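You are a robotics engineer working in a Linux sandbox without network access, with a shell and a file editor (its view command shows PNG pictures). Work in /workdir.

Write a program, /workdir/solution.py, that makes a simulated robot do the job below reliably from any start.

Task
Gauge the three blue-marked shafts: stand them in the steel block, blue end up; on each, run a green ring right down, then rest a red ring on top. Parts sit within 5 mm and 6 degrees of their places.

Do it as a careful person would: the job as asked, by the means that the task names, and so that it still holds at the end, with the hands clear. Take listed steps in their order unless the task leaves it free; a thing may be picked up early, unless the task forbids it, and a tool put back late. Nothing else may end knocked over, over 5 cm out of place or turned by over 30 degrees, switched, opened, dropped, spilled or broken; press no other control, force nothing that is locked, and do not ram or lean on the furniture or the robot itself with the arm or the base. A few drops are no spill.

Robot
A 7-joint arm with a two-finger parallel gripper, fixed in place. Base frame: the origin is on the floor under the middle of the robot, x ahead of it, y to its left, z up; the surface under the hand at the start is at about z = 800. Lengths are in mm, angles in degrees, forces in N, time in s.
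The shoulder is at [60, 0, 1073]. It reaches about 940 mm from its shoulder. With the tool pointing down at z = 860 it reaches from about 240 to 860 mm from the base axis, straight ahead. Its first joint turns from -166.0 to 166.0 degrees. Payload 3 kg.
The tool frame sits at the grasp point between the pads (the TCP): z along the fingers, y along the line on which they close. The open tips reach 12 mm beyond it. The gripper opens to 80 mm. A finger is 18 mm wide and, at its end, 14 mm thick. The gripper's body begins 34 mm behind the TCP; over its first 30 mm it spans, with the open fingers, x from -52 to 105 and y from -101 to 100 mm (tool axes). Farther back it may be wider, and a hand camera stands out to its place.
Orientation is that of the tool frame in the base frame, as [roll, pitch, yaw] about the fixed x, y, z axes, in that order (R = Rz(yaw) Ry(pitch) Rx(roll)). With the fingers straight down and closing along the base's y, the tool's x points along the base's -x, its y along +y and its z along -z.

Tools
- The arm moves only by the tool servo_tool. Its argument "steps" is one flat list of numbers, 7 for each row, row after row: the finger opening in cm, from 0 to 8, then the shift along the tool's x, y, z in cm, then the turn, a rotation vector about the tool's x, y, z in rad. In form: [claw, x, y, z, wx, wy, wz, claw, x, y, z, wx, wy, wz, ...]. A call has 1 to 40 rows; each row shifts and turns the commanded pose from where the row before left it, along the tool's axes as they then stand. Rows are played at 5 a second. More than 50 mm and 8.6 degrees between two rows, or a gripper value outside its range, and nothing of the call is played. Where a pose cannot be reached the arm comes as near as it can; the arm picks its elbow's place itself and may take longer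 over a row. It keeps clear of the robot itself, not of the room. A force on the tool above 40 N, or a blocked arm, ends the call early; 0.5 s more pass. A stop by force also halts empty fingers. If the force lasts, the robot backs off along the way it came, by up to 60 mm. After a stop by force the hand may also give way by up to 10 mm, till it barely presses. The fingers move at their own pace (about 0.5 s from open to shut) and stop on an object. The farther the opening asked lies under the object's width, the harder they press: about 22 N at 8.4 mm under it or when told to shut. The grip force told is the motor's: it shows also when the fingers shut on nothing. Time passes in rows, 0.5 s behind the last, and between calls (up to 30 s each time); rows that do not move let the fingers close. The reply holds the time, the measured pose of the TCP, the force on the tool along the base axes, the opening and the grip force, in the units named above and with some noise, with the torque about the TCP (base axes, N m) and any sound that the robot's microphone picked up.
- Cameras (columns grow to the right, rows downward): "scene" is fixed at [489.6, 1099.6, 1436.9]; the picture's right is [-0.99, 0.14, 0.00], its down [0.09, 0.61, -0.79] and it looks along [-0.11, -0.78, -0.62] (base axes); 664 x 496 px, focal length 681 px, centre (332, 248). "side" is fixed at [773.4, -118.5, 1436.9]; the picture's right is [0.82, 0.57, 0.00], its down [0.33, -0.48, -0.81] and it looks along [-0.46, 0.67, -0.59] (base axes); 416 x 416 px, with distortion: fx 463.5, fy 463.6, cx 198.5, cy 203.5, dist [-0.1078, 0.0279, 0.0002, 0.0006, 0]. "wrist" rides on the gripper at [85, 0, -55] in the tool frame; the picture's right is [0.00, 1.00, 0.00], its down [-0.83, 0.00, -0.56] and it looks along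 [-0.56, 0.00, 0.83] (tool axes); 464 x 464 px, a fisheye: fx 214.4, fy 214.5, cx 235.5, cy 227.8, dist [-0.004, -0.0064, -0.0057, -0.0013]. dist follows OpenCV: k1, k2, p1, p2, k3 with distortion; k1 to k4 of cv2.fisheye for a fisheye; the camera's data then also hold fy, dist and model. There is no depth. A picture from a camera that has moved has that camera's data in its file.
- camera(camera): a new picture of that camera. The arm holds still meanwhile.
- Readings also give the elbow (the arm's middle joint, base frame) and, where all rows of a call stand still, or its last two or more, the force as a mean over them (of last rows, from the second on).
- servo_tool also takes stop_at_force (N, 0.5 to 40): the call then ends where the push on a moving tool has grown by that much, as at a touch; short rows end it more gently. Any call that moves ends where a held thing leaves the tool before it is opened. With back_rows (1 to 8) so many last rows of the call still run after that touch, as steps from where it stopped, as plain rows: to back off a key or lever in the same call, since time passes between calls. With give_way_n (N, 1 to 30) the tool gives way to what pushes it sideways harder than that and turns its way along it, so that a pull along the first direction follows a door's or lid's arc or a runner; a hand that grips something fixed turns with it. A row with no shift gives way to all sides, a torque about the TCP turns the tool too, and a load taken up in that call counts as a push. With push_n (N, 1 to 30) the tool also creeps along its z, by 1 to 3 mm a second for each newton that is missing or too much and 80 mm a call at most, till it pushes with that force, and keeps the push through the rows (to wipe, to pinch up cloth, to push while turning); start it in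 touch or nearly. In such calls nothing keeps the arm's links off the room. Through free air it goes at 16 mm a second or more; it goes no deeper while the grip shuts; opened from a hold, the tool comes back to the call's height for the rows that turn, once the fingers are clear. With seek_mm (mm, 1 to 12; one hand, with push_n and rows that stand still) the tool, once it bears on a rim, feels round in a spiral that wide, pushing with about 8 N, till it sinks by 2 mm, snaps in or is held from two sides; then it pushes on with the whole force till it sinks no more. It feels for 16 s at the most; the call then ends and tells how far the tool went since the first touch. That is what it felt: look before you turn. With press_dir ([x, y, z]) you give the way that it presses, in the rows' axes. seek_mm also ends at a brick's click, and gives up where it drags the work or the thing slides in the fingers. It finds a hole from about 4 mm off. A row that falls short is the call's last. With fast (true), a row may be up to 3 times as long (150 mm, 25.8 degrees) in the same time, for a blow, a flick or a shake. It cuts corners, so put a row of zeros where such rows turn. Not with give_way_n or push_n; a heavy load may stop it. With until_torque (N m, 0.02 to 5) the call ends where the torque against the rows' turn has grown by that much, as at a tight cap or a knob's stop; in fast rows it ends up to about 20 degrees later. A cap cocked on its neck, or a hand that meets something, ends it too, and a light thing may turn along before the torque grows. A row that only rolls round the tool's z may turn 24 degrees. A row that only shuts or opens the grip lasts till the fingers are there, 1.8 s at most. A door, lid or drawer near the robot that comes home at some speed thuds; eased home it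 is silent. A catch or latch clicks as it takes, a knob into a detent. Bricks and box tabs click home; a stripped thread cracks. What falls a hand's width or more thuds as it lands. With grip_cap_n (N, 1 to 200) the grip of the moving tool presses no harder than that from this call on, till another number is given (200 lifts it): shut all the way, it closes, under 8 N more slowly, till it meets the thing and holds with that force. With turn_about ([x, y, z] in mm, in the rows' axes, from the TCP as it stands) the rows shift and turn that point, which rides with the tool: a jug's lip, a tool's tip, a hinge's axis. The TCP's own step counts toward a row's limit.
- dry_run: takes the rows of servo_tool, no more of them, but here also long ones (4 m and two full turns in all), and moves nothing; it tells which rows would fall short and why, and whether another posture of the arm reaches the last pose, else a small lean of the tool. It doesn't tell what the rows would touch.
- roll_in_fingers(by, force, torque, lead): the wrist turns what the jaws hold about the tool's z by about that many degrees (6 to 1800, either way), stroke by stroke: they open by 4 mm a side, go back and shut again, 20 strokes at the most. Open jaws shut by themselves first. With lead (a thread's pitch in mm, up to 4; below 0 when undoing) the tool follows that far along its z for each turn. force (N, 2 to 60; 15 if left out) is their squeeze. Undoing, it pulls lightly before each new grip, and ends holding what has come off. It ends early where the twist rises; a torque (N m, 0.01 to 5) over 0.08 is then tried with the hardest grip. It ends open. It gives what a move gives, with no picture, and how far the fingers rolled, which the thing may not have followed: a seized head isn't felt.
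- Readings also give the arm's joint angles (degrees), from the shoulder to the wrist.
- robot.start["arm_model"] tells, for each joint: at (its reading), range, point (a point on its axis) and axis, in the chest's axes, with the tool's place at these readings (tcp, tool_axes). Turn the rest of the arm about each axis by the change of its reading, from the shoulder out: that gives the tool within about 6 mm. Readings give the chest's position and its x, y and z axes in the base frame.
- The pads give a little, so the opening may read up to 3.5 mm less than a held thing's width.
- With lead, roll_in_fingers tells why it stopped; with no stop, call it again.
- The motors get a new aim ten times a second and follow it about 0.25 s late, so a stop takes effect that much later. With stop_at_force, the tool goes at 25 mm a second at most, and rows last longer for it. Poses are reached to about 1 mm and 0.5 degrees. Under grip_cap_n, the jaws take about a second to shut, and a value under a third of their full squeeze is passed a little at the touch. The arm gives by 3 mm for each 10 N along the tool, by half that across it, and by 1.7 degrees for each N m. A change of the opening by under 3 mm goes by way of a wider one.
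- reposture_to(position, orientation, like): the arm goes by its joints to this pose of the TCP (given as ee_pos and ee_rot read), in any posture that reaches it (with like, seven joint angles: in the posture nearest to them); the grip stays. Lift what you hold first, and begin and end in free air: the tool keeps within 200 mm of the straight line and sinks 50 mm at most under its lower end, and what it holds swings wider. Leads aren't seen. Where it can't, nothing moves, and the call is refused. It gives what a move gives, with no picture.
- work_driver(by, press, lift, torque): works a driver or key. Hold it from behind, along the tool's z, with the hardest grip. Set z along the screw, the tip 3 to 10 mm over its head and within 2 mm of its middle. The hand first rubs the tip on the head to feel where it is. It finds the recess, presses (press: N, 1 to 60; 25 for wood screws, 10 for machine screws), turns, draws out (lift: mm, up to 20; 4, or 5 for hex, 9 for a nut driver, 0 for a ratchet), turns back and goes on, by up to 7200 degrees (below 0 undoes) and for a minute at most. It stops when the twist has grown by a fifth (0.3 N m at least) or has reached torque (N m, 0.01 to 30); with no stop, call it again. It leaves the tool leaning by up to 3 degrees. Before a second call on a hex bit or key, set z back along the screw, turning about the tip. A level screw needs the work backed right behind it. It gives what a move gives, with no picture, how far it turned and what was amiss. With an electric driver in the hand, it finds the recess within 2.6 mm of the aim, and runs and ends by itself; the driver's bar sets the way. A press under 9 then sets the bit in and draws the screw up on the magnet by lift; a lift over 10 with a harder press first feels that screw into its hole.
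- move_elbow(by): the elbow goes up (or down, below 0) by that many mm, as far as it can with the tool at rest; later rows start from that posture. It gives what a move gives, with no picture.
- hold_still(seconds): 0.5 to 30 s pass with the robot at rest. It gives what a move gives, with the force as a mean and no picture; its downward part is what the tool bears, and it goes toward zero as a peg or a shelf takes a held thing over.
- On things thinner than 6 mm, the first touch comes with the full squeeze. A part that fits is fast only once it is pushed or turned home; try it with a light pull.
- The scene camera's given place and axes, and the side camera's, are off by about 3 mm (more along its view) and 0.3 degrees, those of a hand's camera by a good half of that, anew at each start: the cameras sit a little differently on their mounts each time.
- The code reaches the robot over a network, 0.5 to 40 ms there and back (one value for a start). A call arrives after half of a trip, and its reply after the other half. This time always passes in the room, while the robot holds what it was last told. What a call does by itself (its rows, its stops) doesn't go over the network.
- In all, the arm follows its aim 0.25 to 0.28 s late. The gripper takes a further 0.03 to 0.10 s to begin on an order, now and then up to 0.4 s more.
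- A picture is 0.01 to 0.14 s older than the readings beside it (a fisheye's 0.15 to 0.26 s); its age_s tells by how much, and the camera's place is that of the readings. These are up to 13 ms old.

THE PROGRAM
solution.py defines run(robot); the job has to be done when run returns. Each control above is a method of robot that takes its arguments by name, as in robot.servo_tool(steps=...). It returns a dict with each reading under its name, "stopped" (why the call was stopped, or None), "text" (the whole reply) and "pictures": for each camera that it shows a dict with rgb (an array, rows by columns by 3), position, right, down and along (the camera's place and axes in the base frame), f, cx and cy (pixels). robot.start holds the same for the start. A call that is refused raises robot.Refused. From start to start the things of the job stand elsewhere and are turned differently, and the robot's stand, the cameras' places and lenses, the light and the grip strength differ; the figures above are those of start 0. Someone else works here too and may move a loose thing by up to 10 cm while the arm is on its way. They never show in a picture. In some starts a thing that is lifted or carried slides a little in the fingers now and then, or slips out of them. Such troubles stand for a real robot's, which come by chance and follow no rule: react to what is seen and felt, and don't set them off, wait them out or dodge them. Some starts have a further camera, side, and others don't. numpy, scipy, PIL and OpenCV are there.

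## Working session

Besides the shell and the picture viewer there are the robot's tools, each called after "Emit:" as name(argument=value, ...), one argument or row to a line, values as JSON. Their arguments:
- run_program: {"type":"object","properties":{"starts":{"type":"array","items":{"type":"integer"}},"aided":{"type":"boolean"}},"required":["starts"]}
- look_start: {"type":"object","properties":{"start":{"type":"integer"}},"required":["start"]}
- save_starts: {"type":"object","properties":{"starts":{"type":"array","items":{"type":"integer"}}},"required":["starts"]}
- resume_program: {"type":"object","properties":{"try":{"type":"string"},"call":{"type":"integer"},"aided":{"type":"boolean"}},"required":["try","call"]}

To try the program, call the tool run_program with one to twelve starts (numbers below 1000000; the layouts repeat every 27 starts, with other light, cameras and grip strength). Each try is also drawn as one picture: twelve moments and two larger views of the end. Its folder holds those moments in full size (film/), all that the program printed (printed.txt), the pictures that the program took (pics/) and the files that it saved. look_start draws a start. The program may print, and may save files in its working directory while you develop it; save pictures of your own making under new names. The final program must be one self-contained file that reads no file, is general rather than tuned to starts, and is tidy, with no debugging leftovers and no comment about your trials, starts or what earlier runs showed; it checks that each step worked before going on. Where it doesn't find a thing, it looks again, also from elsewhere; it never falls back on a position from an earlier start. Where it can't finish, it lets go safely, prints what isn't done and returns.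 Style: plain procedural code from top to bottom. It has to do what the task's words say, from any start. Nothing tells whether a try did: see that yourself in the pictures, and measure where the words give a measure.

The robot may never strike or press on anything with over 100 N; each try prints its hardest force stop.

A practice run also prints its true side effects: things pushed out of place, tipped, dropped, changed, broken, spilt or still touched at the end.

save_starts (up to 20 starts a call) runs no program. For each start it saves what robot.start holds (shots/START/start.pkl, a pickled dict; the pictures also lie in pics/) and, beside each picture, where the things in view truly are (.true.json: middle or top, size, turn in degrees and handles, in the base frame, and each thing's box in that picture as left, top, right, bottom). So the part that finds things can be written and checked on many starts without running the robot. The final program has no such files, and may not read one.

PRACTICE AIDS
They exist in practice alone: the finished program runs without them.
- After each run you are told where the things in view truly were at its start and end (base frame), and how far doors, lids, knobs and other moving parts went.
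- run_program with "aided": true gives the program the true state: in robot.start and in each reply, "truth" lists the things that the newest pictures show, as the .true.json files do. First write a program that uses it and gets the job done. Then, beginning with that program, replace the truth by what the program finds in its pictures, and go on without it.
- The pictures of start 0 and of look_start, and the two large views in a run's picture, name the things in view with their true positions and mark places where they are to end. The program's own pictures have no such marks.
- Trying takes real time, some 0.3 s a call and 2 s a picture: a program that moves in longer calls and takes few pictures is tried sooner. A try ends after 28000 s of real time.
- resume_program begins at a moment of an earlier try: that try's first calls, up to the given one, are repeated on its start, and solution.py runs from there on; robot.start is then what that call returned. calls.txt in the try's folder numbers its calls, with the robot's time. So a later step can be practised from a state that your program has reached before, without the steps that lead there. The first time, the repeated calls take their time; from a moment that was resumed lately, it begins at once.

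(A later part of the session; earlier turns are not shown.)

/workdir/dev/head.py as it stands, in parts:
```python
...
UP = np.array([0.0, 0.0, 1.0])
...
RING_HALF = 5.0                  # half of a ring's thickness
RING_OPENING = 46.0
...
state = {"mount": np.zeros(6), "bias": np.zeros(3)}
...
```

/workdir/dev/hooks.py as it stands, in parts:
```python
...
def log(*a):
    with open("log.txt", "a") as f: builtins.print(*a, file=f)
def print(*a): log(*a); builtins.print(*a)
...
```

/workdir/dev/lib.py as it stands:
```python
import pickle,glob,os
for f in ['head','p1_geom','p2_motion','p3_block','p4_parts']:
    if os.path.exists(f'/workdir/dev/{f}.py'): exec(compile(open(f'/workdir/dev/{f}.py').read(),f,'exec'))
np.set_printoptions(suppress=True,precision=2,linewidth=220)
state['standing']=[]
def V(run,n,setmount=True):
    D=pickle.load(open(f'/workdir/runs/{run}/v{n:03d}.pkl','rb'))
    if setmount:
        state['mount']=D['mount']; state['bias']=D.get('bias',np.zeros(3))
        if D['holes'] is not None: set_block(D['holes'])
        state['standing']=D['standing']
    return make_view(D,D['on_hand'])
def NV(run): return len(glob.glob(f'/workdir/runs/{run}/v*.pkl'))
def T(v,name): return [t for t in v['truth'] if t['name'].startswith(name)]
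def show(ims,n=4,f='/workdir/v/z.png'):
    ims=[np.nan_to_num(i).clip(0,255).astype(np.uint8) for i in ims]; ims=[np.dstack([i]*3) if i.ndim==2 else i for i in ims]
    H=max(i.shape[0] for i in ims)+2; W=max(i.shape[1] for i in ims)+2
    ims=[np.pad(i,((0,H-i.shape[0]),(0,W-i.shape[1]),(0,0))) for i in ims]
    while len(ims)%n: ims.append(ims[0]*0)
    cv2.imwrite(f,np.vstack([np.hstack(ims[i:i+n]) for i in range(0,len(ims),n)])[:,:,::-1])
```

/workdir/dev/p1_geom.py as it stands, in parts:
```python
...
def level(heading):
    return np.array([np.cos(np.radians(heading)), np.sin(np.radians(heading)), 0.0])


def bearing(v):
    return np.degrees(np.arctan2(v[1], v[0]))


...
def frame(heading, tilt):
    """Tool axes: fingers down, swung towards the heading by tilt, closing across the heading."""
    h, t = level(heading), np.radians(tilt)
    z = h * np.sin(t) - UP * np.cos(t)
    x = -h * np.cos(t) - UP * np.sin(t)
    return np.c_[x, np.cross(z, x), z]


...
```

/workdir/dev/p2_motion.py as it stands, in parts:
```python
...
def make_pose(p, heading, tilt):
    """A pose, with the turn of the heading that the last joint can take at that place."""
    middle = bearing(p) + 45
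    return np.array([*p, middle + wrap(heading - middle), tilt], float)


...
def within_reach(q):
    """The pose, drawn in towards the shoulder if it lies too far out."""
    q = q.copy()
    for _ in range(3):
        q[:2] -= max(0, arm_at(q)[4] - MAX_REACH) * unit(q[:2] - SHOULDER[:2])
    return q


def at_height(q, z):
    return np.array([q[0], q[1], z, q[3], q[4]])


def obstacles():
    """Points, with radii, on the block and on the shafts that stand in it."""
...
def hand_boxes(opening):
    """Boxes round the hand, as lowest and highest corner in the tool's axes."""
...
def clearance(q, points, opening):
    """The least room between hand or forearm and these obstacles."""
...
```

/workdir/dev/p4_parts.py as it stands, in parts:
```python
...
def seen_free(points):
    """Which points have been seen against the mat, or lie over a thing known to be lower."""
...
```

View /workdir/runs/016_start2/film.png

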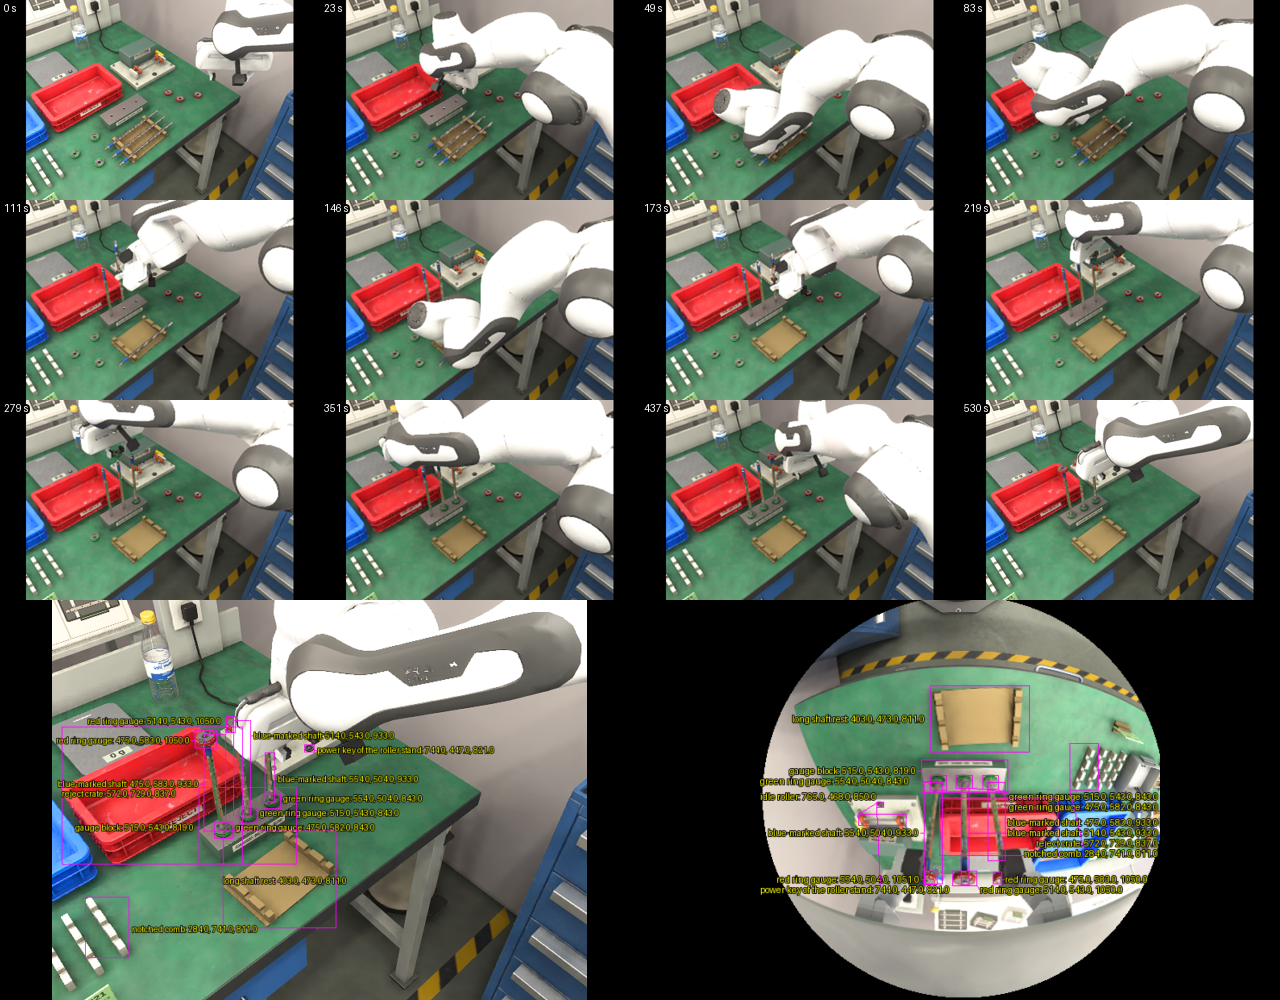

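```bash
cd /workdir; grep -v "^  t\|^\[pic" runs/016_start2/log.txt | cut -c1-130; python3 - <<'E'
import re,collections
t0=0; C=collections.Counter(); N=collections.Counter()
for l in open('/workdir/runs/016_start2/log.txt'):
    m=re.match(r'  t(\d+) c\d+ (\S+)',l)
    if m:
        k='<'.join(m[2].split('<')[:3]); C[k]+=int(m[1])-t0; N[k]+=1; t0=int(m[1])
for k,v in C.most_common(): print(k,v,N[k])
E
```

```text
   shaft [356.88 566.56 820.45] 0.20752403506316688 [139.18  -0.06] 0.76145864
   grasp [432.41 501.32 822.   139.18 -34.  ] -0.6732864879650293
      truly in hand blue-marked shaft [-3.4 40.2 -0.9] [404. 473. 821.] -41.0 10 [815.0, 827.0]
      truly in hand blue-marked shaft [-1.7 -0.   0.3] [432. 502. 821.] -41.0 36 [814.0, 828.0]
      truly in hand blue-marked shaft [-1.9  0.4 -0.3] [432. 502. 911.] -41.0 36 [904.0, 918.0]
      truly in hand blue-marked shaft [-2.7  0.1  0.4] [ 474.  584. 1005.] -119.0 90 [880.0, 1130.0]
      truly in hand blue-marked shaft [-2.7 -0.5 -0.1] [475. 584. 968.] -117.0 90 [843.0, 1093.0]
   feel [0. 0. 0.] [ 0.47 -0.21 -4.35]
   depth [  0.14  -0.56 -31.35]
      truly in hand blue-marked shaft [-1.9  0.1 -0.4] [475. 582. 933.] 132.0 90 [808.0, 1058.0]
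   stood None
   shaft [329.44 537.61 821.15] 0.09854401836217566 [138.7   -0.84] 0.7599807
   grasp [404.19 472.05 822.   138.75 -34.  ] -0.477540113122771
      truly in hand blue-marked shaft [-2.6 40.1 -1.5] [376. 445. 821.] -41.0 14 [815.0, 827.0]
      truly in hand blue-marked shaft [-1.  -0.2 -0.3] [404. 474. 821.] -41.0 12 [815.0, 827.0]
      truly in hand blue-marked shaft [-0.4 -0.6 -0. ] [405. 474. 912.] -41.0 12 [906.0, 918.0]
      truly in hand blue-marked shaft [-0.5 -0.3  0.5] [ 516.  544. 1003.] -59.0 90 [878.0, 1128.0]
      truly in hand blue-marked shaft [-0.9  0.2  0.1] [514. 542. 968.] -63.0 90 [843.0, 1093.0]
   feel [0. 0. 0.] [ 0.32  0.07 -4.44]
   depth [  0.52   0.57 -30.94]
      truly in hand blue-marked shaft [-0.5 -0.2 -0.2] [515. 544. 933.] -95.0 90 [808.0, 1058.0]
      truly in hand blue-marked shaft [-24.3  36.3  34.7] [475. 583. 933.] -134.0 90 [808.0, 1058.0]
   stood [-26.73  -2.49   1.97]
   shaft [302.4  509.47 821.54] 0.1976290326139257 [138.46   0.42] 0.7489462
   grasp [376.77 443.8  822.   138.56 -34.  ] 36.090787789892374
      truly in hand blue-marked shaft [ 0.  -0.1  0.2] [376. 444. 821.] -41.0 15 [815.0, 827.0]
      truly in hand blue-marked shaft [ 0.1 -0.1 -0.3] [376. 444. 914.] -42.0 15 [907.0, 920.0]
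      truly in hand blue-marked shaft [0.4 0.6 0.1] [ 552.  504. 1000.] 80.0 90 [875.0, 1125.0]
      truly in hand blue-marked shaft [0.7 0.2 0.1] [553. 504. 969.] 99.0 90 [844.0, 1094.0]
   feel [0. 0. 0.] [-0.12  0.01 -4.55]
   depth [  0.14   0.76 -30.36]
      truly in hand blue-marked shaft [0.2 0.3 0.5] [554. 504. 933.] 39.0 90 [808.0, 1058.0]
      truly in hand blue-marked shaft [-23.1  35.7  35.8] [515. 543. 933.] 31.0 90 [808.0, 1058.0]
   stood [-26.96  -2.03   2.41]
   ring [325.32 681.72 808.97] 0.07232817677913156
   ring grasp [324.94 680.01 814.46  79.49   9.  ] 0.48 1
      truly in hand green ring gauge [-0.2  0.5 10.6] [326. 682. 805.] -108.0 0 [800.0, 810.0]
      truly in hand green ring gauge [-0.   0.5 10.3] [324. 680. 920.] -108.0 0 [914.0, 925.0]
      truly in hand green ring gauge [-0.1 -0.3 10.2] [ 555.  505. 1084.] -124.0 0 [1079.0, 1089.0]
   feel [0. 0. 0.] [ 0.87  0.05 -5.4 ]
   ring at [ -0.33  -0.45 -23.  ]
   let go at [-0.5   0.81 27.85]
      truly in hand green ring gauge [ 1.8 -0.5 11.7] [554. 504. 864.] -131.0 2 [859.0, 870.0]
   ring [297.63 593.16 808.88] 0.034904746342573546
   ring grasp [297.5  592.92 813.2   93.35   0.  ] 0.24 0
      truly in hand green ring gauge [-0.1  0.3  8.2] [298. 593. 805.] -133.0 0 [800.0, 810.0]
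      truly in hand green ring gauge [-0.4 -0.1  7.9] [297. 594. 920.] -133.0 0 [915.0, 925.0]
      truly in hand green ring gauge [-0.5  0.2 10.9] [ 515.  544. 1083.] 179.0 0 [1078.0, 1088.0]
   feel [0. 0. 0.] [-1.43 -0.63 -3.9 ]
   ring at [-0.83 -0.83 -9.5 ]
   feel [0. 0. 0.] [ 0.27 -0.93  0.  ]
   feel [-0.1  0.4  0. ] [-0.13 -0.7  -3.6 ]
   ring at [ -0.01   1.48 -24.3 ]
   let go at [-0.58 -1.59 27.08]
      truly in hand green ring gauge [ 2.2 -0.4 11.8] [515. 542. 861.] -180.0 2 [855.0, 867.0]
   ring [398.54 632.01 808.77] 0.2176122268316031
   ring grasp [395.02 631.89 815.39  -2.24  18.  ] 1.2 0
      truly in hand green ring gauge [ 0.6  0.  10.8] [398. 632. 805.] -65.0 0 [800.0, 810.0]
      truly in hand green ring gauge [-0.1  0.  10.9] [399. 632. 921.] -65.0 0 [916.0, 926.0]
      truly in hand green ring gauge [ 0.3 -0.1 10.5] [ 476.  582. 1085.] -37.0 0 [1080.0, 1090.0]
   feel [0. 0. 0.] [ 0.31  0.8  -5.7 ]
   ring at [ -0.59   1.4  -12.1 ]
   feel [0. 0. 0.] [-0.59 -0.7  -6.2 ]
   let go at [ 0.1  -0.89 68.27]
      truly in hand blue-marked shaft [-19.5  -0.2  -7.2] [474. 581. 933.] 69.0 91 [808.0, 1058.0]
      truly in hand green ring gauge [ 1.2 -0.2 10.1] [474. 581. 906.] -42.0 2 [900.0, 911.0]
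   ring [638.23 262.28 809.46] 0.016034296587105278
   ring grasp [638.16 262.25 813.2    7.34   0.  ] 0.12 0
      truly in hand red ring gauge [-0.5 -0.1  9.9] [639. 262. 805.] -123.0 0 [800.0, 810.0]
      truly in hand red ring gauge [-0.5  0.2 10.2] [638. 262. 918.] -124.0 0 [913.0, 923.0]
      truly in hand red ring gauge [-0.7  0.3  9.7] [ 554.  505. 1085.] -67.0 0 [1080.0, 1090.0]
   feel [0. 0. 0.] [ 0.24 -1.36 -4.9 ]
   ring at [  0.17  -0.01 -12.7 ]
      truly in hand red ring gauge [-0.7 -0.4  9.2] [ 555.  504. 1051.] -67.0 0 [1045.0, 1056.0]
   ring [610.77 334.59 808.98] 0.1399154690065831
   ring grasp [610.57 334.47 813.2   28.71   0.  ] 0.0 0
      truly in hand red ring gauge [-0.4 -0.3  7.8] [611. 334. 805.] -83.0 0 [800.0, 810.0]
      truly in hand red ring gauge [-0.6  0.3  8.2] [612. 335. 920.] -83.0 0 [915.0, 925.0]
      truly in hand red ring gauge [-0.9 -0.6  8.5] [ 515.  544. 1085.] -67.0 0 [1080.0, 1090.0]
   feel [0. 0. 0.] [-0.41 -1.31 -5.5 ]
   ring at [ -0.21  -1.51 -11.7 ]
      truly in hand red ring gauge [-1.2 -0.2  8.1] [ 515.  542. 1051.] -67.0 0 [1046.0, 1056.0]
      truly in hand red ring gauge [ -2.2 -54.6   8.3] [ 554.  504. 1051.] -67.0 0 [1045.0, 1056.0]
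   ring [645.09 383.36 809.12] 0.1392599691570313
   ring grasp [644.55 381.82 814.46  75.72   9.  ] 0.72 0
      truly in hand red ring gauge [-0.7  0.2  8.9] [646. 384. 805.] 116.0 0 [800.0, 810.0]
      truly in hand red ring gauge [-0.7 -0.6  9. ] [645. 382. 921.] 116.0 0 [916.0, 926.0]
      truly in hand red ring gauge [-0.1  0.4  9.4] [ 474.  584. 1086.] 67.0 0 [1081.0, 1091.0]
   feel [0. 0. 0.] [-0.26  0.26 -6.7 ]
   ring at [ -0.58   0.25 -12.1 ]
      truly in hand red ring gauge [-17.4 -53.3  12.8] [ 514.  543. 1050.] -67.0 4 [1044.0, 1057.0]
      truly in hand red ring gauge [-0.5 -0.2  8.8] [ 475.  583. 1051.] 66.0 0 [1046.0, 1056.0]
follow<travel<measure_ring 68 15
follow<place_ring< 59 15
shift<settle<lower_onto 33 28
follow<travel<pick_ring 32 6
follow<travel<measure_shaft 29 6
follow<stand_shaft< 28 6
shift<feel_in<place_ring 27 9
follow<lower_onto<pick_ring 25 6
follow<travel<place_ring 25 6
follow<travel<lookouts 22 9
follow<travel<measure_block 21 6
shift<set_fingers<pick_ring 20 12
shift<place_ring< 17 8
shift<stand_shaft< 16 6
shift<lower_onto<pick_ring 14 6
shift<set_fingers<place_ring 14 9
follow<pick_ring<place_ring 12 6
shift<set_fingers<pick_shaft 11 6
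follow<back_away<stand_shaft 10 3
follow<lower_onto<pick_shaft 9 3
shift<lower_onto<pick_shaft 9 3
follow<travel<pick_shaft 8 3
shift<feel_in<stand_shaft 8 3
shift<pick_shaft<stand_shaft 7 6
shift<set_fingers<stand_shaft 4 3
follow<travel 2 1
_run_code<_run_module_as_main 0 1
```

Emit:
run_program(
  starts=[51,34,44,59],
  aided=true,
)

```text
start 51: the program ran to its end; ended at 87 s after 48 calls; force stops 2, the hardest at 53 N; side effects: sample shaft is still touched; picture: runs/017_start51/film.png
truly, at the start (base frame, mm): blue-marked shaft middle [487.0, 466.0, 821.0], turned -46.0 degrees; blue-marked shaft middle [517.0, 493.0, 821.0], turned -46.0 degrees; blue-marked shaft middle [548.0, 519.0, 821.0], turned -46.0 degrees; green ring gauge middle [422.0, 670.0, 805.0], turned -125.0 degrees; green ring gauge middle [337.0, 676.0, 805.0], turned 64.0 degrees; green ring gauge middle [352.0, 592.0, 805.0], turned -89.0 degrees; red ring gauge middle [762.0, 361.0, 805.0], turned -151.0 degrees; red ring gauge middle [719.0, 511.0, 805.0], turned 20.0 degrees; red ring gauge middle [573.0, 384.0, 805.0], turned 169.0 degrees; top tool cabinet drawer middle [395.0, -254.0, 841.0], slid to 0.0 (shut 0.0, open 375.0)
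truly, at the end (base frame, mm): blue-marked shaft middle [487.0, 467.0, 821.0], turned -46.0 degrees; blue-marked shaft middle [518.0, 493.0, 821.0], turned -46.0 degrees; blue-marked shaft middle [544.0, 655.0, 933.0], turned -52.0 degrees; green ring gauge middle [422.0, 670.0, 805.0], turned -125.0 degrees; green ring gauge middle [337.0, 676.0, 805.0], turned 64.0 degrees; green ring gauge middle [352.0, 592.0, 805.0], turned -89.0 degrees; red ring gauge middle [762.0, 361.0, 805.0], turned -151.0 degrees; red ring gauge middle [719.0, 511.0, 805.0], turned 20.0 degrees; red ring gauge middle [573.0, 384.0, 805.0], turned 169.0 degrees; gauge block middle [585.0, 614.0, 819.0], turned -45.0 degrees; long shaft rest middle [518.0, 493.0, 811.0], turned -46.0 degrees; reject crate middle [643.0, 799.0, 837.0], turned -45.0 degrees; power key of the roller stand middle [815.0, 518.0, 821.0], slid to -0.0 (shut 0.0, open 2.0); idle roller middle [835.0, 538.0, 850.0], turned to 0.0 degrees (shut 0.0, open 360.0); notched comb middle [355.0, 812.0, 811.0], turned -45.0 degrees; driven roller middle [855.0, 558.0, 850.0], turned to 0.0 degrees (shut 0.0, open 360.0)
truly, parts that move: top tool cabinet drawer slides from 0 (shut) to 375 (open) mm: 0 at the start, 0 to 0 on the way, 0 at the end; power key of the roller stand slides from 0 (shut) to 2 (open) mm: -0 at the start, -0 to -0 on the way, -0 at the end; idle roller turns from 0 (shut) to 360 (open) degrees: 0 at the start, 0 to 0 on the way, 0 at the end; right bench drawer slides from 0 (shut) to 340 (open) mm: 0 at the start, 0 to 0 on the way, 0 at the end; driven roller turns from 0 (shut) to 360 (open) degrees: 0 at the start, 0 to 0 on the way, 0 at the end
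   stood [ 0.6  -0.36 -2.85]
Not done: the arm cannot get to where it has to work

start 34: the program ran to its end; ended at 682 s after 326 calls; force stops 0; side effects: none; picture: runs/017_start34/film.png
truly, at the start (base frame, mm): blue-marked shaft middle [404.0, 246.0, 821.0], turned -45.0 degrees; blue-marked shaft middle [434.0, 273.0, 821.0], turned -45.0 degrees; blue-marked shaft middle [464.0, 299.0, 821.0], turned -45.0 degrees; green ring gauge middle [352.0, 429.0, 805.0], turned 116.0 degrees; green ring gauge middle [301.0, 498.0, 805.0], turned -39.0 degrees; green ring gauge middle [221.0, 521.0, 805.0], turned 9.0 degrees; red ring gauge middle [627.0, 133.0, 805.0], turned -133.0 degrees; red ring gauge middle [574.0, 320.0, 805.0], turned 33.0 degrees; red ring gauge middle [616.0, 362.0, 805.0], turned -20.0 degrees; long shaft rest middle [434.0, 273.0, 811.0], turned -45.0 degrees; gauge block middle [479.0, 437.0, 819.0], turned -45.0 degrees
truly, at the end (base frame, mm): blue-marked shaft middle [519.0, 397.0, 933.0], turned -171.0 degrees; blue-marked shaft middle [480.0, 437.0, 933.0], turned 68.0 degrees; blue-marked shaft middle [440.0, 477.0, 933.0], turned 154.0 degrees; green ring gauge middle [439.0, 477.0, 843.0], turned 101.0 degrees; green ring gauge middle [479.0, 437.0, 843.0], turned -30.0 degrees; green ring gauge middle [519.0, 397.0, 843.0], turned -16.0 degrees; red ring gauge middle [519.0, 397.0, 1050.0], turned -21.0 degrees; red ring gauge middle [574.0, 320.0, 805.0], turned 33.0 degrees; red ring gauge middle [616.0, 362.0, 805.0], turned -20.0 degrees; long shaft rest middle [434.0, 273.0, 811.0], turned -45.0 degrees; gauge block middle [479.0, 437.0, 819.0], turned -45.0 degrees; reject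 crate middle [537.0, 626.0, 837.0], turned -45.0 degrees; notched comb middle [249.0, 635.0, 811.0], turned -45.0 degrees; idle roller middle [729.0, 362.0, 850.0], turned to 0.0 degrees (shut 0.0, open 360.0); power key of the roller stand middle [709.0, 341.0, 821.0], slid to -0.0 (shut 0.0, open 2.0)
truly, parts that move: idle roller turns from 0 (shut) to 360 (open) degrees: 0 at the start, 0 to 0 on the way, 0 at the end; power key of the roller stand slides from 0 (shut) to 2 (open) mm: -0 at the start, -0 to -0 on the way, -0 at the end; driven roller turns from 0 (shut) to 360 (open) degrees: 0 at the start, 0 to 0 on the way, 0 at the end; right bench drawer slides from 0 (shut) to 340 (open) mm: 0 at the start, 0 to 0 on the way, 0 at the end; digital scale tare button slides from 0 (shut) to 2 (open) mm: -0 at the start, -0 to -0 on the way, -0 at the end
   stood None
   stood [-27.51  -1.47   3.03]
   stood [-27.49  -1.43   2.77]

start 44: the program ran to its end; ended at 476 s after 247 calls; force stops 2, the hardest at 56 N; side effects: red ring is still touched; picture: runs/017_start44/film.png
truly, at the start (base frame, mm): blue-marked shaft middle [518.0, -58.0, 821.0], turned -86.0 degrees; blue-marked shaft middle [558.0, -57.0, 821.0], turned -86.0 degrees; blue-marked shaft middle [598.0, -56.0, 821.0], turned -86.0 degrees; green ring gauge middle [692.0, 93.0, 805.0], turned 177.0 degrees; green ring gauge middle [616.0, 129.0, 805.0], turned 132.0 degrees; green ring gauge middle [676.0, 182.0, 805.0], turned 72.0 degrees; red ring gauge middle [714.0, -229.0, 805.0], turned 167.0 degrees; red ring gauge middle [657.0, -270.0, 805.0], turned 12.0 degrees; red ring gauge middle [589.0, -310.0, 805.0], turned -136.0 degrees
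truly, at the end (base frame, mm): blue-marked shaft middle [698.0, -136.0, 933.0], turned -120.0 degrees; blue-marked shaft middle [698.0, -80.0, 933.0], turned -48.0 degrees; blue-marked shaft middle [698.0, -24.0, 933.0], turned -157.0 degrees; green ring gauge middle [698.0, -24.0, 843.0], turned -158.0 degrees; green ring gauge middle [698.0, -80.0, 843.0], turned 120.0 degrees; green ring gauge middle [698.0, -136.0, 843.0], turned 37.0 degrees; red ring gauge middle [714.0, -229.0, 805.0], turned 167.0 degrees; red ring gauge middle [698.0, -80.0, 1051.0], turned 4.0 degrees; red ring gauge middle [698.0, -136.0, 1050.0], turned -79.0 degrees; idle roller middle [822.0, -310.0, 850.0], turned to 0.0 degrees (shut 0.0, open 360.0); power key of the roller stand middle [792.0, -310.0, 821.0], slid to -0.0 (shut 0.0, open 2.0); driven roller middle [848.0, -310.0, 850.0], turned to 0.0 degrees (shut 0.0, open 360.0); gauge block middle [698.0, -80.0, 819.0], turned -90.0 degrees; long shaft rest middle [557.0, -57.0, 811.0], turned -86.0 degrees; reject crate middle [870.0, 10.0, 837.0], turned -90.0 degrees
truly, parts that move: idle roller turns from 0 (shut) to 360 (open) degrees: 0 at the start, 0 to 0 on the way, 0 at the end; power key of the roller stand slides from 0 (shut) to 2 (open) mm: -0 at the start, -0 to -0 on the way, -0 at the end; driven roller turns from 0 (shut) to 360 (open) degrees: 0 at the start, 0 to 0 on the way, 0 at the end; right bench drawer slides from 0 (shut) to 340 (open) mm: 0 at the start, 0 to 0 on the way, 0 at the end
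   stood None
   stood [-20.41  18.06   3.15]
   stood [-20.2   17.8    3.21]
Not done: the arm cannot get to where it has to work

start 59: the program ran to its end; ended at 521 s after 267 calls; force stops 0; side effects: none; picture: runs/017_start59/film.png
truly, at the start (base frame, mm): blue-marked shaft middle [477.0, 331.0, 821.0], turned -45.0 degrees; blue-marked shaft middle [507.0, 357.0, 821.0], turned -45.0 degrees; blue-marked shaft middle [536.0, 384.0, 821.0], turned -45.0 degrees; green ring gauge middle [425.0, 512.0, 805.0], turned -168.0 degrees; green ring gauge middle [727.0, 259.0, 805.0], turned 13.0 degrees; green ring gauge middle [484.0, 593.0, 805.0], turned -149.0 degrees; red ring gauge middle [652.0, 231.0, 805.0], turned -113.0 degrees; red ring gauge middle [728.0, 166.0, 805.0], turned 108.0 degrees; red ring gauge middle [743.0, 332.0, 805.0], turned -87.0 degrees; stiff lot tag middle [237.0, 605.0, 834.0], turned -45.0 degrees; tag stand middle [237.0, 605.0, 810.0], turned -45.0 degrees; long shaft rest middle [507.0, 357.0, 811.0], turned -45.0 degrees; notched comb middle [390.0, 635.0, 811.0], turned -45.0 degrees; notched comb middle [356.0, 662.0, 811.0], turned -45.0 degrees; notched comb middle [329.0, 696.0, 811.0], turned -45.0 degrees; notched comb middle [295.0, 723.0, 811.0], turned -45.0 degrees
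truly, at the end (base frame, mm): blue-marked shaft middle [660.0, 398.0, 933.0], turned 87.0 degrees; blue-marked shaft middle [621.0, 437.0, 933.0], turned 48.0 degrees; blue-marked shaft middle [581.0, 477.0, 933.0], turned -164.0 degrees; green ring gauge middle [660.0, 398.0, 843.0], turned 169.0 degrees; green ring gauge middle [581.0, 477.0, 843.0], turned 41.0 degrees; green ring gauge middle [621.0, 438.0, 843.0], turned -145.0 degrees; red ring gauge middle [620.0, 437.0, 1050.0], turned -176.0 degrees; red ring gauge middle [660.0, 398.0, 1050.0], turned 173.0 degrees; red ring gauge middle [581.0, 477.0, 1051.0], turned -69.0 degrees; long shaft rest middle [506.0, 357.0, 811.0], turned -45.0 degrees; gauge block middle [621.0, 437.0, 819.0], turned -45.0 degrees; reject crate middle [679.0, 623.0, 837.0], turned -45.0 degrees; notched comb middle [390.0, 635.0, 811.0], turned -45.0 degrees; power key of the roller stand middle [850.0, 341.0, 821.0], slid to -0.0 (shut 0.0, open 2.0); idle roller middle [871.0, 362.0, 850.0], turned to 0.0 degrees (shut 0.0, open 360.0)
truly, parts that move: idle roller turns from 0 (shut) to 360 (open) degrees: 0 at the start, 0 to 0 on the way, 0 at the end; power key of the roller stand slides from 0 (shut) to 2 (open) mm: -0 at the start, -0 to -0 on the way, -0 at the end; driven roller turns from 0 (shut) to 360 (open) degrees: 0 at the start, 0 to 0 on the way, 0 at the end; right bench drawer slides from 0 (shut) to 340 (open) mm: 0 at the start, 0 to 0 on the way, 0 at the end
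   stood None
   stood [-27.33  -2.2    2.44]
   stood [-27.17  -1.99   2.97]
```

```bash
cd /workdir; tail -n 12 runs/017_start51/log.txt | cut -c1-260; echo; tail -n 22 runs/017_start44/log.txt | cut -c1-260; echo; grep -n "ring grasp\|   ring \[" runs/017_start34/log.txt | tail -n 16
```

```text
      truly in hand blue-marked shaft [-1.2 -0.4  2.4] [546. 654. 933.] 15.0 90 [808.0, 1058.0]
  t69 c40 shift<set_fingers<stand_shaft<<genexpr> [545.8 651.3 933.3  94.9  56.3] F [0.11 0.   0.07] gap 33.7 [22, 52, 39, 84, 45, 19, -96]  
  t72 c41 follow<back_away<stand_shaft<<genexpr> [ 549.4  605.7 1091.7   94.8   56.3] F [-0.04  0.3   0.25] gap 33.7 [14, 33, 40, 92, 44, 30, -84]  
[pic 14 wrist stand_shaft]
   stood [ 0.6  -0.36 -2.85]
  t74 c43 follow<stand_shaft<<genexpr> [ 548.8  605.7 1092.4   94.8   15.1] F [ 0.13 -0.12 -0.07] gap 33.7 [39, 39, 15, 62, 1, 68, -44]  
  t76 c44 shift<set_fingers<pick_shaft<stand_shaft [ 548.9  605.7 1092.5   94.8   15.1] F [-0.04  0.1   0.09] gap 79.9 [39, 39, 15, 62, 1, 68, -44]  
  t78 c45 follow<travel<lookouts<pick_shaft [ 493.5  521.6 1010.8   45.1    0.1] F [-0.1  -0.17 -0.33] gap 79.9 [46, 25, 4, 91, -2, 62, 6]  
[pic 15 wrist lookouts]
  t84 c47 follow<travel<measure_shaft<pick_shaft [534.  589.4 980.3 133.5 -16.6] F [-0.1  0.   1.1] gap 79.9 [47, 42, 10, 71, -27, 66, -66] stopped in row 25: the force on the tool passed its limit at [('stops so far', '1, the hardest at 53 N')]
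  t87 c48 follow<travel<measure_shaft<pick_shaft [533.7 587.4 982.9 133.7 -17.8] F [-0.9 -2.1 -0.5] gap 79.9 [48, 43, 10, 68, -27, 70, -67] stopped in row 12: the force on the tool passed its limit at [('stops so far', '2, the hardest at 53 N')]
Not done: the arm cannot get to where it has to work

  t448 c233 shift<feel_in<place_ring<<genexpr> [ 694.6  -79.7 1068.1   -0.2   17.7] F [-1.1 -0.1 -0.6] gap 31.1 [-48, 10, 42, 114, -7, 40, -2]  
   feel [ 0. -0.  0.] [-0.42  0.08 -5.82]
  t450 c234 shift<place_ring<<genexpr> [ 694.8  -79.9 1061.4   -0.2   17.7] F [0.5 0.2 0.8] gap 31.1 [-47, 11, 41, 114, -8, 39, -2] stopped in row 8: the force on the tool changed by as much a 
   ring at [ -0.22  -0.12 -12.52]
[pic 74 wrist place_ring]
      truly in hand red ring gauge [ 0.1 -0.1 10.9] [ 698.  -80. 1051.] 4.0 1 [1045.0, 1056.0]
      truly in hand red ring gauge [  0.2 -56.1  12. ] [ 698. -136. 1050.] -80.0 4 [1044.0, 1057.0]
  t451 c236 shift<set_fingers<place_ring<<genexpr> [ 694.8  -79.9 1061.4   -0.2   17.7] F [-0.09  0.18 -0.1 ] gap 41.8 [-47, 11, 41, 114, -8, 39, -2]  
  t453 c237 follow<place_ring<<genexpr> [ 675.   -79.3 1094.8   -0.2   17.7] F [-0.06  0.03  0.  ] gap 41.8 [-49, 4, 42, 116, -1, 42, -6]  
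[pic 75 wrist place_ring]
  t455 c239 shift<set_fingers<pick_ring<place_ring [ 675.   -79.3 1094.8   -0.2   17.7] F [-0.07 -0.13 -0.08] gap 79.9 [-49, 4, 42, 116, -1, 42, -6]  
  t457 c240 follow<travel<lookouts<pick_ring [ 568.2  -80.2 1009.7   -0.1    0.1] F [ 0.36 -0.17 -0.55] gap 79.9 [-48, -1, 39, 130, 2, 51, -10]  
[pic 76 wrist lookouts]
  t463 c242 follow<travel<measure_ring<pick_ring [ 743.8 -201.9  934.4  -17.8   -0. ] F [ 0.34  0.27 -0.33] gap 79.9 [-41, 41, 32, 84, -23, 60, 14]  
[pic 77 wrist measure_ring]
  t467 c244 follow<travel<measure_ring<pick_ring [ 727.1 -269.2  934.9  -17.8   -0. ] F [ 0.18 -0.26 -0.36] gap 79.9 [-45, 42, 30, 82, -23, 61, 7]  
[pic 78 wrist measure_ring]
   ring [ 714.03 -228.54  808.28] 0.14957822094801268
   ring grasp [ 710.74 -226.58  815.39  -32.75   18.  ] 37.25896074593697 6
  t472 c246 follow<travel<pick_ring<place_ring [ 716.4 -223.5  962.7  -32.9   16.3] F [ 0.7  1.1 -1.9] gap 45.9 [-47, 28, 31, 106, -24, 34, 30] stopped in row 17: the force on the tool passed its limit at [('stops so far', '1, the hardest at 56 N')]
  t476 c247 follow<travel<pick_ring<place_ring [ 717.5 -226.8  964.6  -33.1   17.3] F [ 0.8  0.  -1.5] gap 45.9 [-46, 27, 29, 106, -24, 33, 30] stopped in row 13: the force on the tool passed its limit at [('stops so far', '2, the hardest at 56 N')]
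Not done: the arm cannot get to where it has to work

230:   ring [351.61 429.1  809.69] 0.0451079486816621
231:   ring grasp [351.61 429.1  813.2   50.67   0.  ] 0.0 0
268:   ring [626.61 132.52 810.23] 0.06671571223135121
269:   ring grasp [626.78 132.56 813.2  -48.06   0.  ] 0.48 0
302:   ring [615.4  361.05 810.26] 0.3167150969926187
303:   ring grasp [612.29 360.26 815.39  15.4   18.  ] 33.31600588396112 6
324:   ring [615.93 361.69 809.44] 0.07466534465055792
325:   ring grasp [612.6  360.76 815.39  15.42  18.  ] 34.150959857107985 6
342:   ring [615.75 361.61 809.05] 0.008399249379301336
343:   ring grasp [612.3  360.61 815.39  15.42  18.  ] 33.99742740325114 6
360:   ring [615.75 361.47 809.44] 0.09528548813541023
361:   ring grasp [612.42 360.52 815.39  15.41  18.  ] 33.77197152629701 6
381:   ring [615.53 361.34 810.09] 0.06674100858689881
382:   ring grasp [612.39 360.5  815.39  15.41  18.  ] 33.73145227929616 5
406:   ring [615.79 361.41 809.85] 0.05762029967660172
407:   ring grasp [612.57 360.54 815.39  15.41  18.  ] 33.73307562597388 9
```

```bash
cd /workdir; ls runs/017_start51/film; python3 - <<'E'
import cv2,glob,numpy as np
ims=[]
for r in (51,44):
    f=sorted(glob.glob(f'/workdir/runs/017_start{r}/film/*'))
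    print(f[-3:])
    im=cv2.imread(f'/workdir/runs/017_start{r}/film.png'); ims.append(im[600:1000])
cv2.imwrite('/workdir/v/z.png',np.vstack(ims))
E
```

```text
00_0s.png
01_8s.png
02_15s.png
03_29s.png
04_35s.png
05_41s.png
06_48s.png
07_58s.png
08_66s.png
09_78s.png
10_84s.png
11_87s.png
['/workdir/runs/017_start51/film/09_78s.png', '/workdir/runs/017_start51/film/10_84s.png', '/workdir/runs/017_start51/film/11_87s.png']
['/workdir/runs/017_start44/film/09_332s.png', '/workdir/runs/017_start44/film/10_391s.png', '/workdir/runs/017_start44/film/11_476s.png']
```

View /workdir/v/z.png

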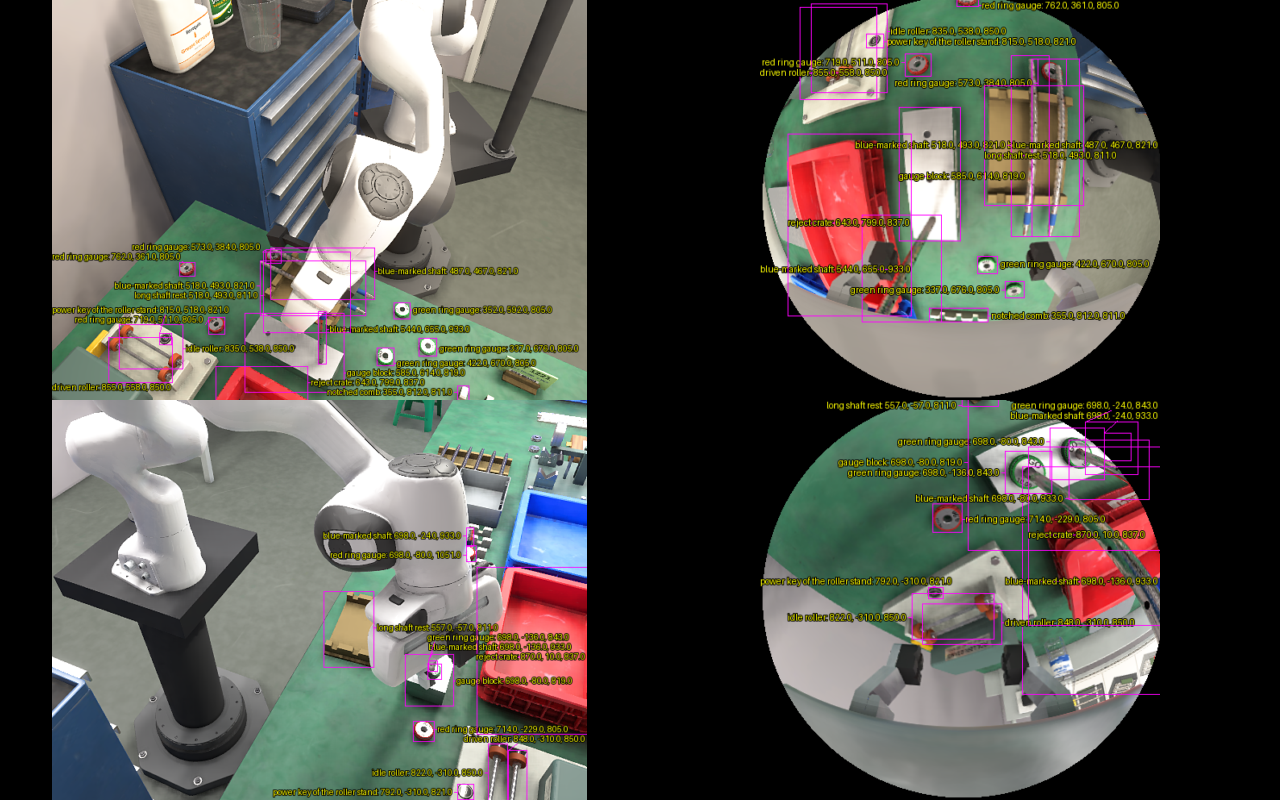

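```bash
cd /workdir; sed -n 296,316p runs/017_start34/log.txt | cut -c1-220; cat > dev/t_grasp.py <<'E'
exec(open('/workdir/dev/lib.py').read())
import sys
def table(run,n,middle):
    state['views']=[v for v in [V(run,k) for k in range(max(0,n-45),n+1)] if v['on_hand']]
    state['low things']=[(state['holes'][1],state['along'],90,34)]
    middle=np.array(middle,float)
    underside = np.array([[x, y, high[2]] for low, high in hand_boxes(RING_OPENING)[[0, 1, 4, 6, 7]]
                          for x in np.linspace(low[0] - 5, high[0] + 5, 4)
                          for y in np.linspace(low[1] - 3, high[1] + 3, 2 + int((high[1] - low[1]) / 15))])
    points=obstacles()
    print('turn ',' '.join('%7d'%t for t in range(-105,196,15)))
    for tilt in (-27,-18,-9,0,9,18,27):
        height = 12 * np.cos(np.radians(tilt)) + 9 * abs(np.sin(np.radians(tilt))) + 1.2 - RING_HALF
        row=[]
        for turn in range(-105,196,15):
            heading = bearing(middle) + turn
            grasp = make_pose(middle + height * UP - height * np.tan(np.radians(tilt)) * level(heading), heading, tilt)
            column = [within_reach(at_height(grasp, z)) for z in (grasp[2], 870, 940, 1010)]
            room = min(clearance(q, points, RING_OPENING) for q in column)
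            pl=(grasp[:3] + underside @ frame(*grasp[3:]).T)[None]; pl[...,2]=np.maximum(pl[...,2]-4,middle[2]-2)
            row.append('%4d/%2d'%(room,(~seen_free(pl)).sum()))
        print('%4d '%tilt,' '.join(row))
table('017_start44',78,[714,-229,805])
n=[int(l.split()[1]) for l in open('/workdir/runs/017_start34/log.txt').readlines()[:303] if l.startswith('[pic')][-1]
print(n); table('017_start34',n,[616,362,805])
show([V('017_start44',77)['img'],V('017_start44',78)['img'],V('017_start34',n)['img']],3)
E
python3 dev/t_grasp.py
```

```text
  t420 c216 follow<travel<measure_ring<pick_ring [608.9 549.3 937.1  39.9   0.1] F [ 0.35  0.25 -0.6 ] gap 79.8 [36, 52, 14, 58, -11, 69, 9]  
[pic 68 wrist measure_ring]
  t424 c218 follow<travel<measure_ring<pick_ring [617.8 403.5 934.3  30.3  -0. ] F [ 0.    0.15 -0.57] gap 79.8 [25, 33, 12, 92, -7, 55, 10]  
[pic 69 wrist measure_ring]
  t429 c220 follow<travel<measure_ring<pick_ring [657.2 344.  932.1  30.3  -0. ] F [-0.09  0.22 -0.21] gap 79.8 [21, 33, 10, 92, -7, 54, 3]  
[pic 70 wrist measure_ring]
   ring [615.4  361.05 810.26] 0.3167150969926187
   ring grasp [612.29 360.26 815.39  15.4   18.  ] 33.31600588396112 6
  t435 c222 follow<travel<pick_ring<place_ring [611.9 361.8 933.8  15.4  17.9] F [ 0.14 -0.04 -0.33] gap 46.0 [26, 22, 7, 114, -18, 26, 32]  
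  t440 c223 follow<lower_onto<pick_ring<place_ring [612.5 358.6 839.   15.3  17.9] F [0.42 0.2  0.13] gap 46.0 [29, 33, 2, 114, -22, 16, 36]  
  t441 c224 shift<settle<lower_onto<pick_ring [612.1 360.2 840.1  15.3  17.9] F [0.4 0.5 0.4] gap 46.0 [29, 33, 2, 114, -22, 16, 36]  
  t442 c225 shift<lower_onto<pick_ring<place_ring [612.2 361.  838.7  15.7  18.2] F [-0.6 -1.6  2.7] gap 46.0 [29, 33, 2, 114, -22, 16, 36] stopped in row 4: the force on the tool changed by as much a 
  t444 c226 follow<pick_ring<place_ring<<genexpr> [614.  362.7 929.9  15.2  17.9] F [ 0.11 -0.05  0.56] gap 46.0 [27, 23, 6, 114, -18, 26, 32]  
  t446 c227 shift<set_fingers<pick_ring<place_ring [614.  362.7 929.9  15.2  17.9] F [ 0.05 -0.19 -0.14] gap 80.0 [27, 23, 6, 114, -18, 26, 32]  
  t450 c228 follow<travel<lookouts<pick_ring [ 385.   343.1 1011.6   44.7    0.2] F [-0.04 -0.15 -0.28] gap 80.0 [29, -8, 16, 137, 3, 50, 0]  
[pic 71 wrist lookouts]
  t458 c230 follow<travel<measure_ring<pick_ring [588.3 572.8 933.8  43.2  -0.3] F [ 0.32  0.47 -0.16] gap 80.0 [39, 54, 14, 56, -12, 71, 8]  
[pic 72 wrist measure_ring]
  t463 c232 follow<travel<measure_ring<pick_ring [498.7 645.9 934.5  50.8  -0. ] F [0.21 0.4  0.07] gap 80.0 [47, 54, 15, 55, -13, 71, 10]  
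[pic 73 wrist measure_ring]
  t466 c234 follow<travel<measure_ring<pick_ring [585.9 571.8 934.7  43.    0.3] F [ 0.16 -0.11 -0.01] gap 80.0 [39, 52, 14, 58, -11, 69, 8]  
turn     -105     -90     -75     -60     -45     -30     -15       0      15      30      45      60      75      90     105     120     135     150     165     180     195
 -27   -14/11   -7/16   -3/16   -6/15  -21/13  -38/12  -56/14  -67/15  -61/15  -74/23  -67/32  -78/29  -70/24  -49/22  -46/16  -63/11  -38/10  -16/11  -18/13  -24/13  -25/10
 -18   -40/12  -39/17  -39/17  -40/12  -42/12  -47/11  -53/12  -57/12  -59/ 9  -55/14  -58/21  -69/21  -62/23  -44/18  -38/15  -35/12  -38/12  -16/13   -7/15  -23/11  -26/ 9
  -9   -49/16  -54/19  -59/14  -63/11  -68/11  -71/ 8  -74/ 9  -75/ 7  -70/ 9  -63/10  -54/14  -49/15  -45/17  -40/17  -33/14  -26/13  -20/11  -16/12  -16/12  -19/11  -25/ 8
   0   -44/20  -44/18  -44/15  -44/10  -44/ 9  -44/ 7  -44/ 5  -44/ 5  -44/ 3  -44/ 6  -44/10  -44/14  -44/18  -44/18  -44/15  -44/13  -44/16  -44/13  -44/11  -44/11  -44/ 8
   9   -45/20  -40/18  -33/14  -28/10  -20/ 5  -16/ 4  -16/ 5  -19/ 5  -25/ 4  -28/ 4  -33/ 7  -42/10  -49/15  -54/17  -59/14  -63/15  -68/17  -71/16  -74/13  -75/15  -70/11
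  18   -62/26  -44/19  -38/16  -35/16  -38/ 8  -16/ 5   -7/ 5  -23/ 6  -26/ 6  -19/ 2  -31/ 3  -38/ 9  -40/12  -39/17  -39/17  -40/16  -42/17  -47/17  -53/18  -57/18  -59/14
  27   -70/27  -49/22  -46/18  -63/16  -38/10  -16/ 5  -18/ 9  -24/ 8  -25/ 9  -28/ 3  -30/ 3  -23/ 7  -14/11   -7/16   -3/16   -6/15  -21/17  -38/20  -56/20  -67/20  -61/18
70
turn     -105     -90     -75     -60     -45     -30     -15       0      15      30      45      60      75      90     105     120     135     150     165     180     195
 -27   -18/20   -7/24    0/19   -4/24  -13/22  -26/19  -40/21  -55/25  -62/28  -62/29  -77/31  -65/31  -86/33  -62/28  -46/15  -49/16  -57/15  -30/ 9   -7/ 7  -17/ 8  -29/ 8
 -18   -47/22  -41/25  -36/20  -33/20  -32/18  -41/16  -51/18  -58/16  -60/20  -54/25  -49/27  -62/28  -67/30  -54/24  -34/17  -29/17  -28/19  -30/14   -7/ 9   -7/ 8  -19/11
  -9   -59/24  -62/28  -64/19  -65/23  -66/18  -67/16  -69/13  -70/12  -71/17  -73/16  -68/18  -60/21  -56/27  -51/25  -45/20  -38/23  -34/17  -31/17  -31/14  -34/10  -38/ 8
   0   -57/29  -57/29  -57/18  -57/18  -57/14  -57/11  -57/ 9  -57/ 8  -57/ 7  -57/14  -57/18  -57/21  -57/24  -57/26  -57/19  -57/22  -57/20  -57/17  -57/17  -57/15  -57/10
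   9   -56/29  -51/29  -45/18  -38/17  -34/10  -31/ 9  -31/ 6  -34/ 6  -38/ 8  -43/11  -46/14  -53/19  -59/23  -62/26  -64/23  -65/27  -66/25  -67/20  -69/21  -70/20  -71/21
  18   -67/33  -54/25  -34/18  -29/17  -33/18  -30/ 8   -7/ 7   -7/ 8  -19/14  -34/13  -46/12  -50/17  -47/20  -41/25  -36/23  -33/26  -32/25  -41/22  -51/21  -58/21  -60/22
  27   -86/37  -62/27  -46/17  -49/18  -57/16  -30/11   -9/ 8  -17/ 8  -29/14  -49/19  -46/13  -33/18  -18/21   -7/26    0/21   -4/29  -13/27  -26/22  -40/23  -55/28  -62/32
```

View /workdir/v/z.png

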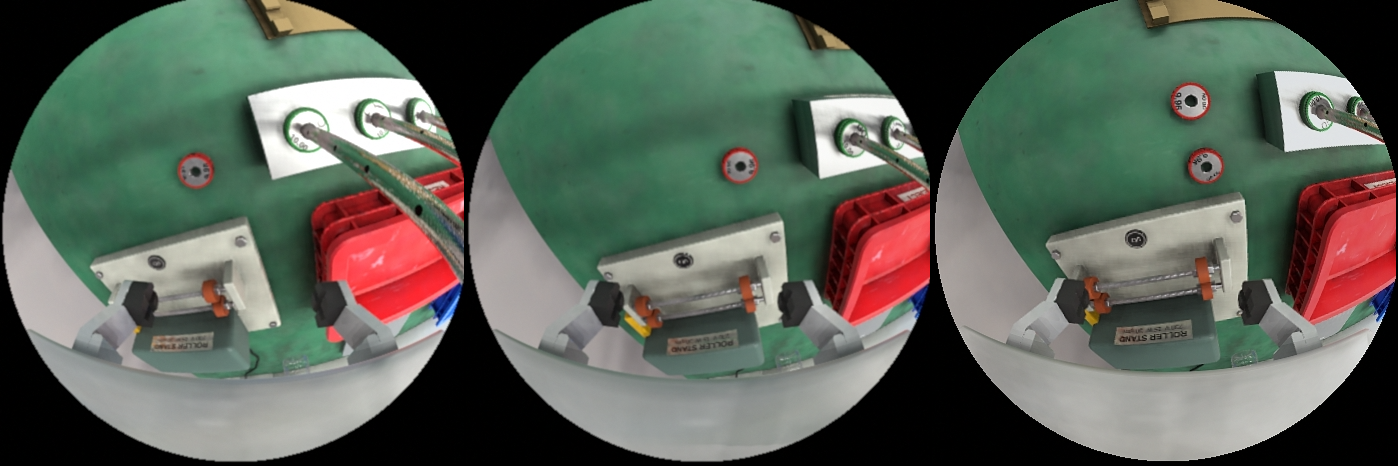

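```bash
cd /workdir; python3 - <<'E'
import cv2,glob,numpy as np
f=['runs/017_start44/film/11_476s.png','runs/017_start44/film/10_391s.png',sorted(glob.glob('runs/016_start2/film/*'))[10],sorted(glob.glob('runs/016_start2/film/*'))[0]]
ims=[cv2.imread(x) for x in f]; print([i.shape for i in ims])
cv2.imwrite('v/z.png',np.vstack([np.hstack(ims[:2]),np.hstack(ims[2:])]))
E
```

```text
[(400, 640, 3), (400, 640, 3), (400, 640, 3), (400, 640, 3)]
```

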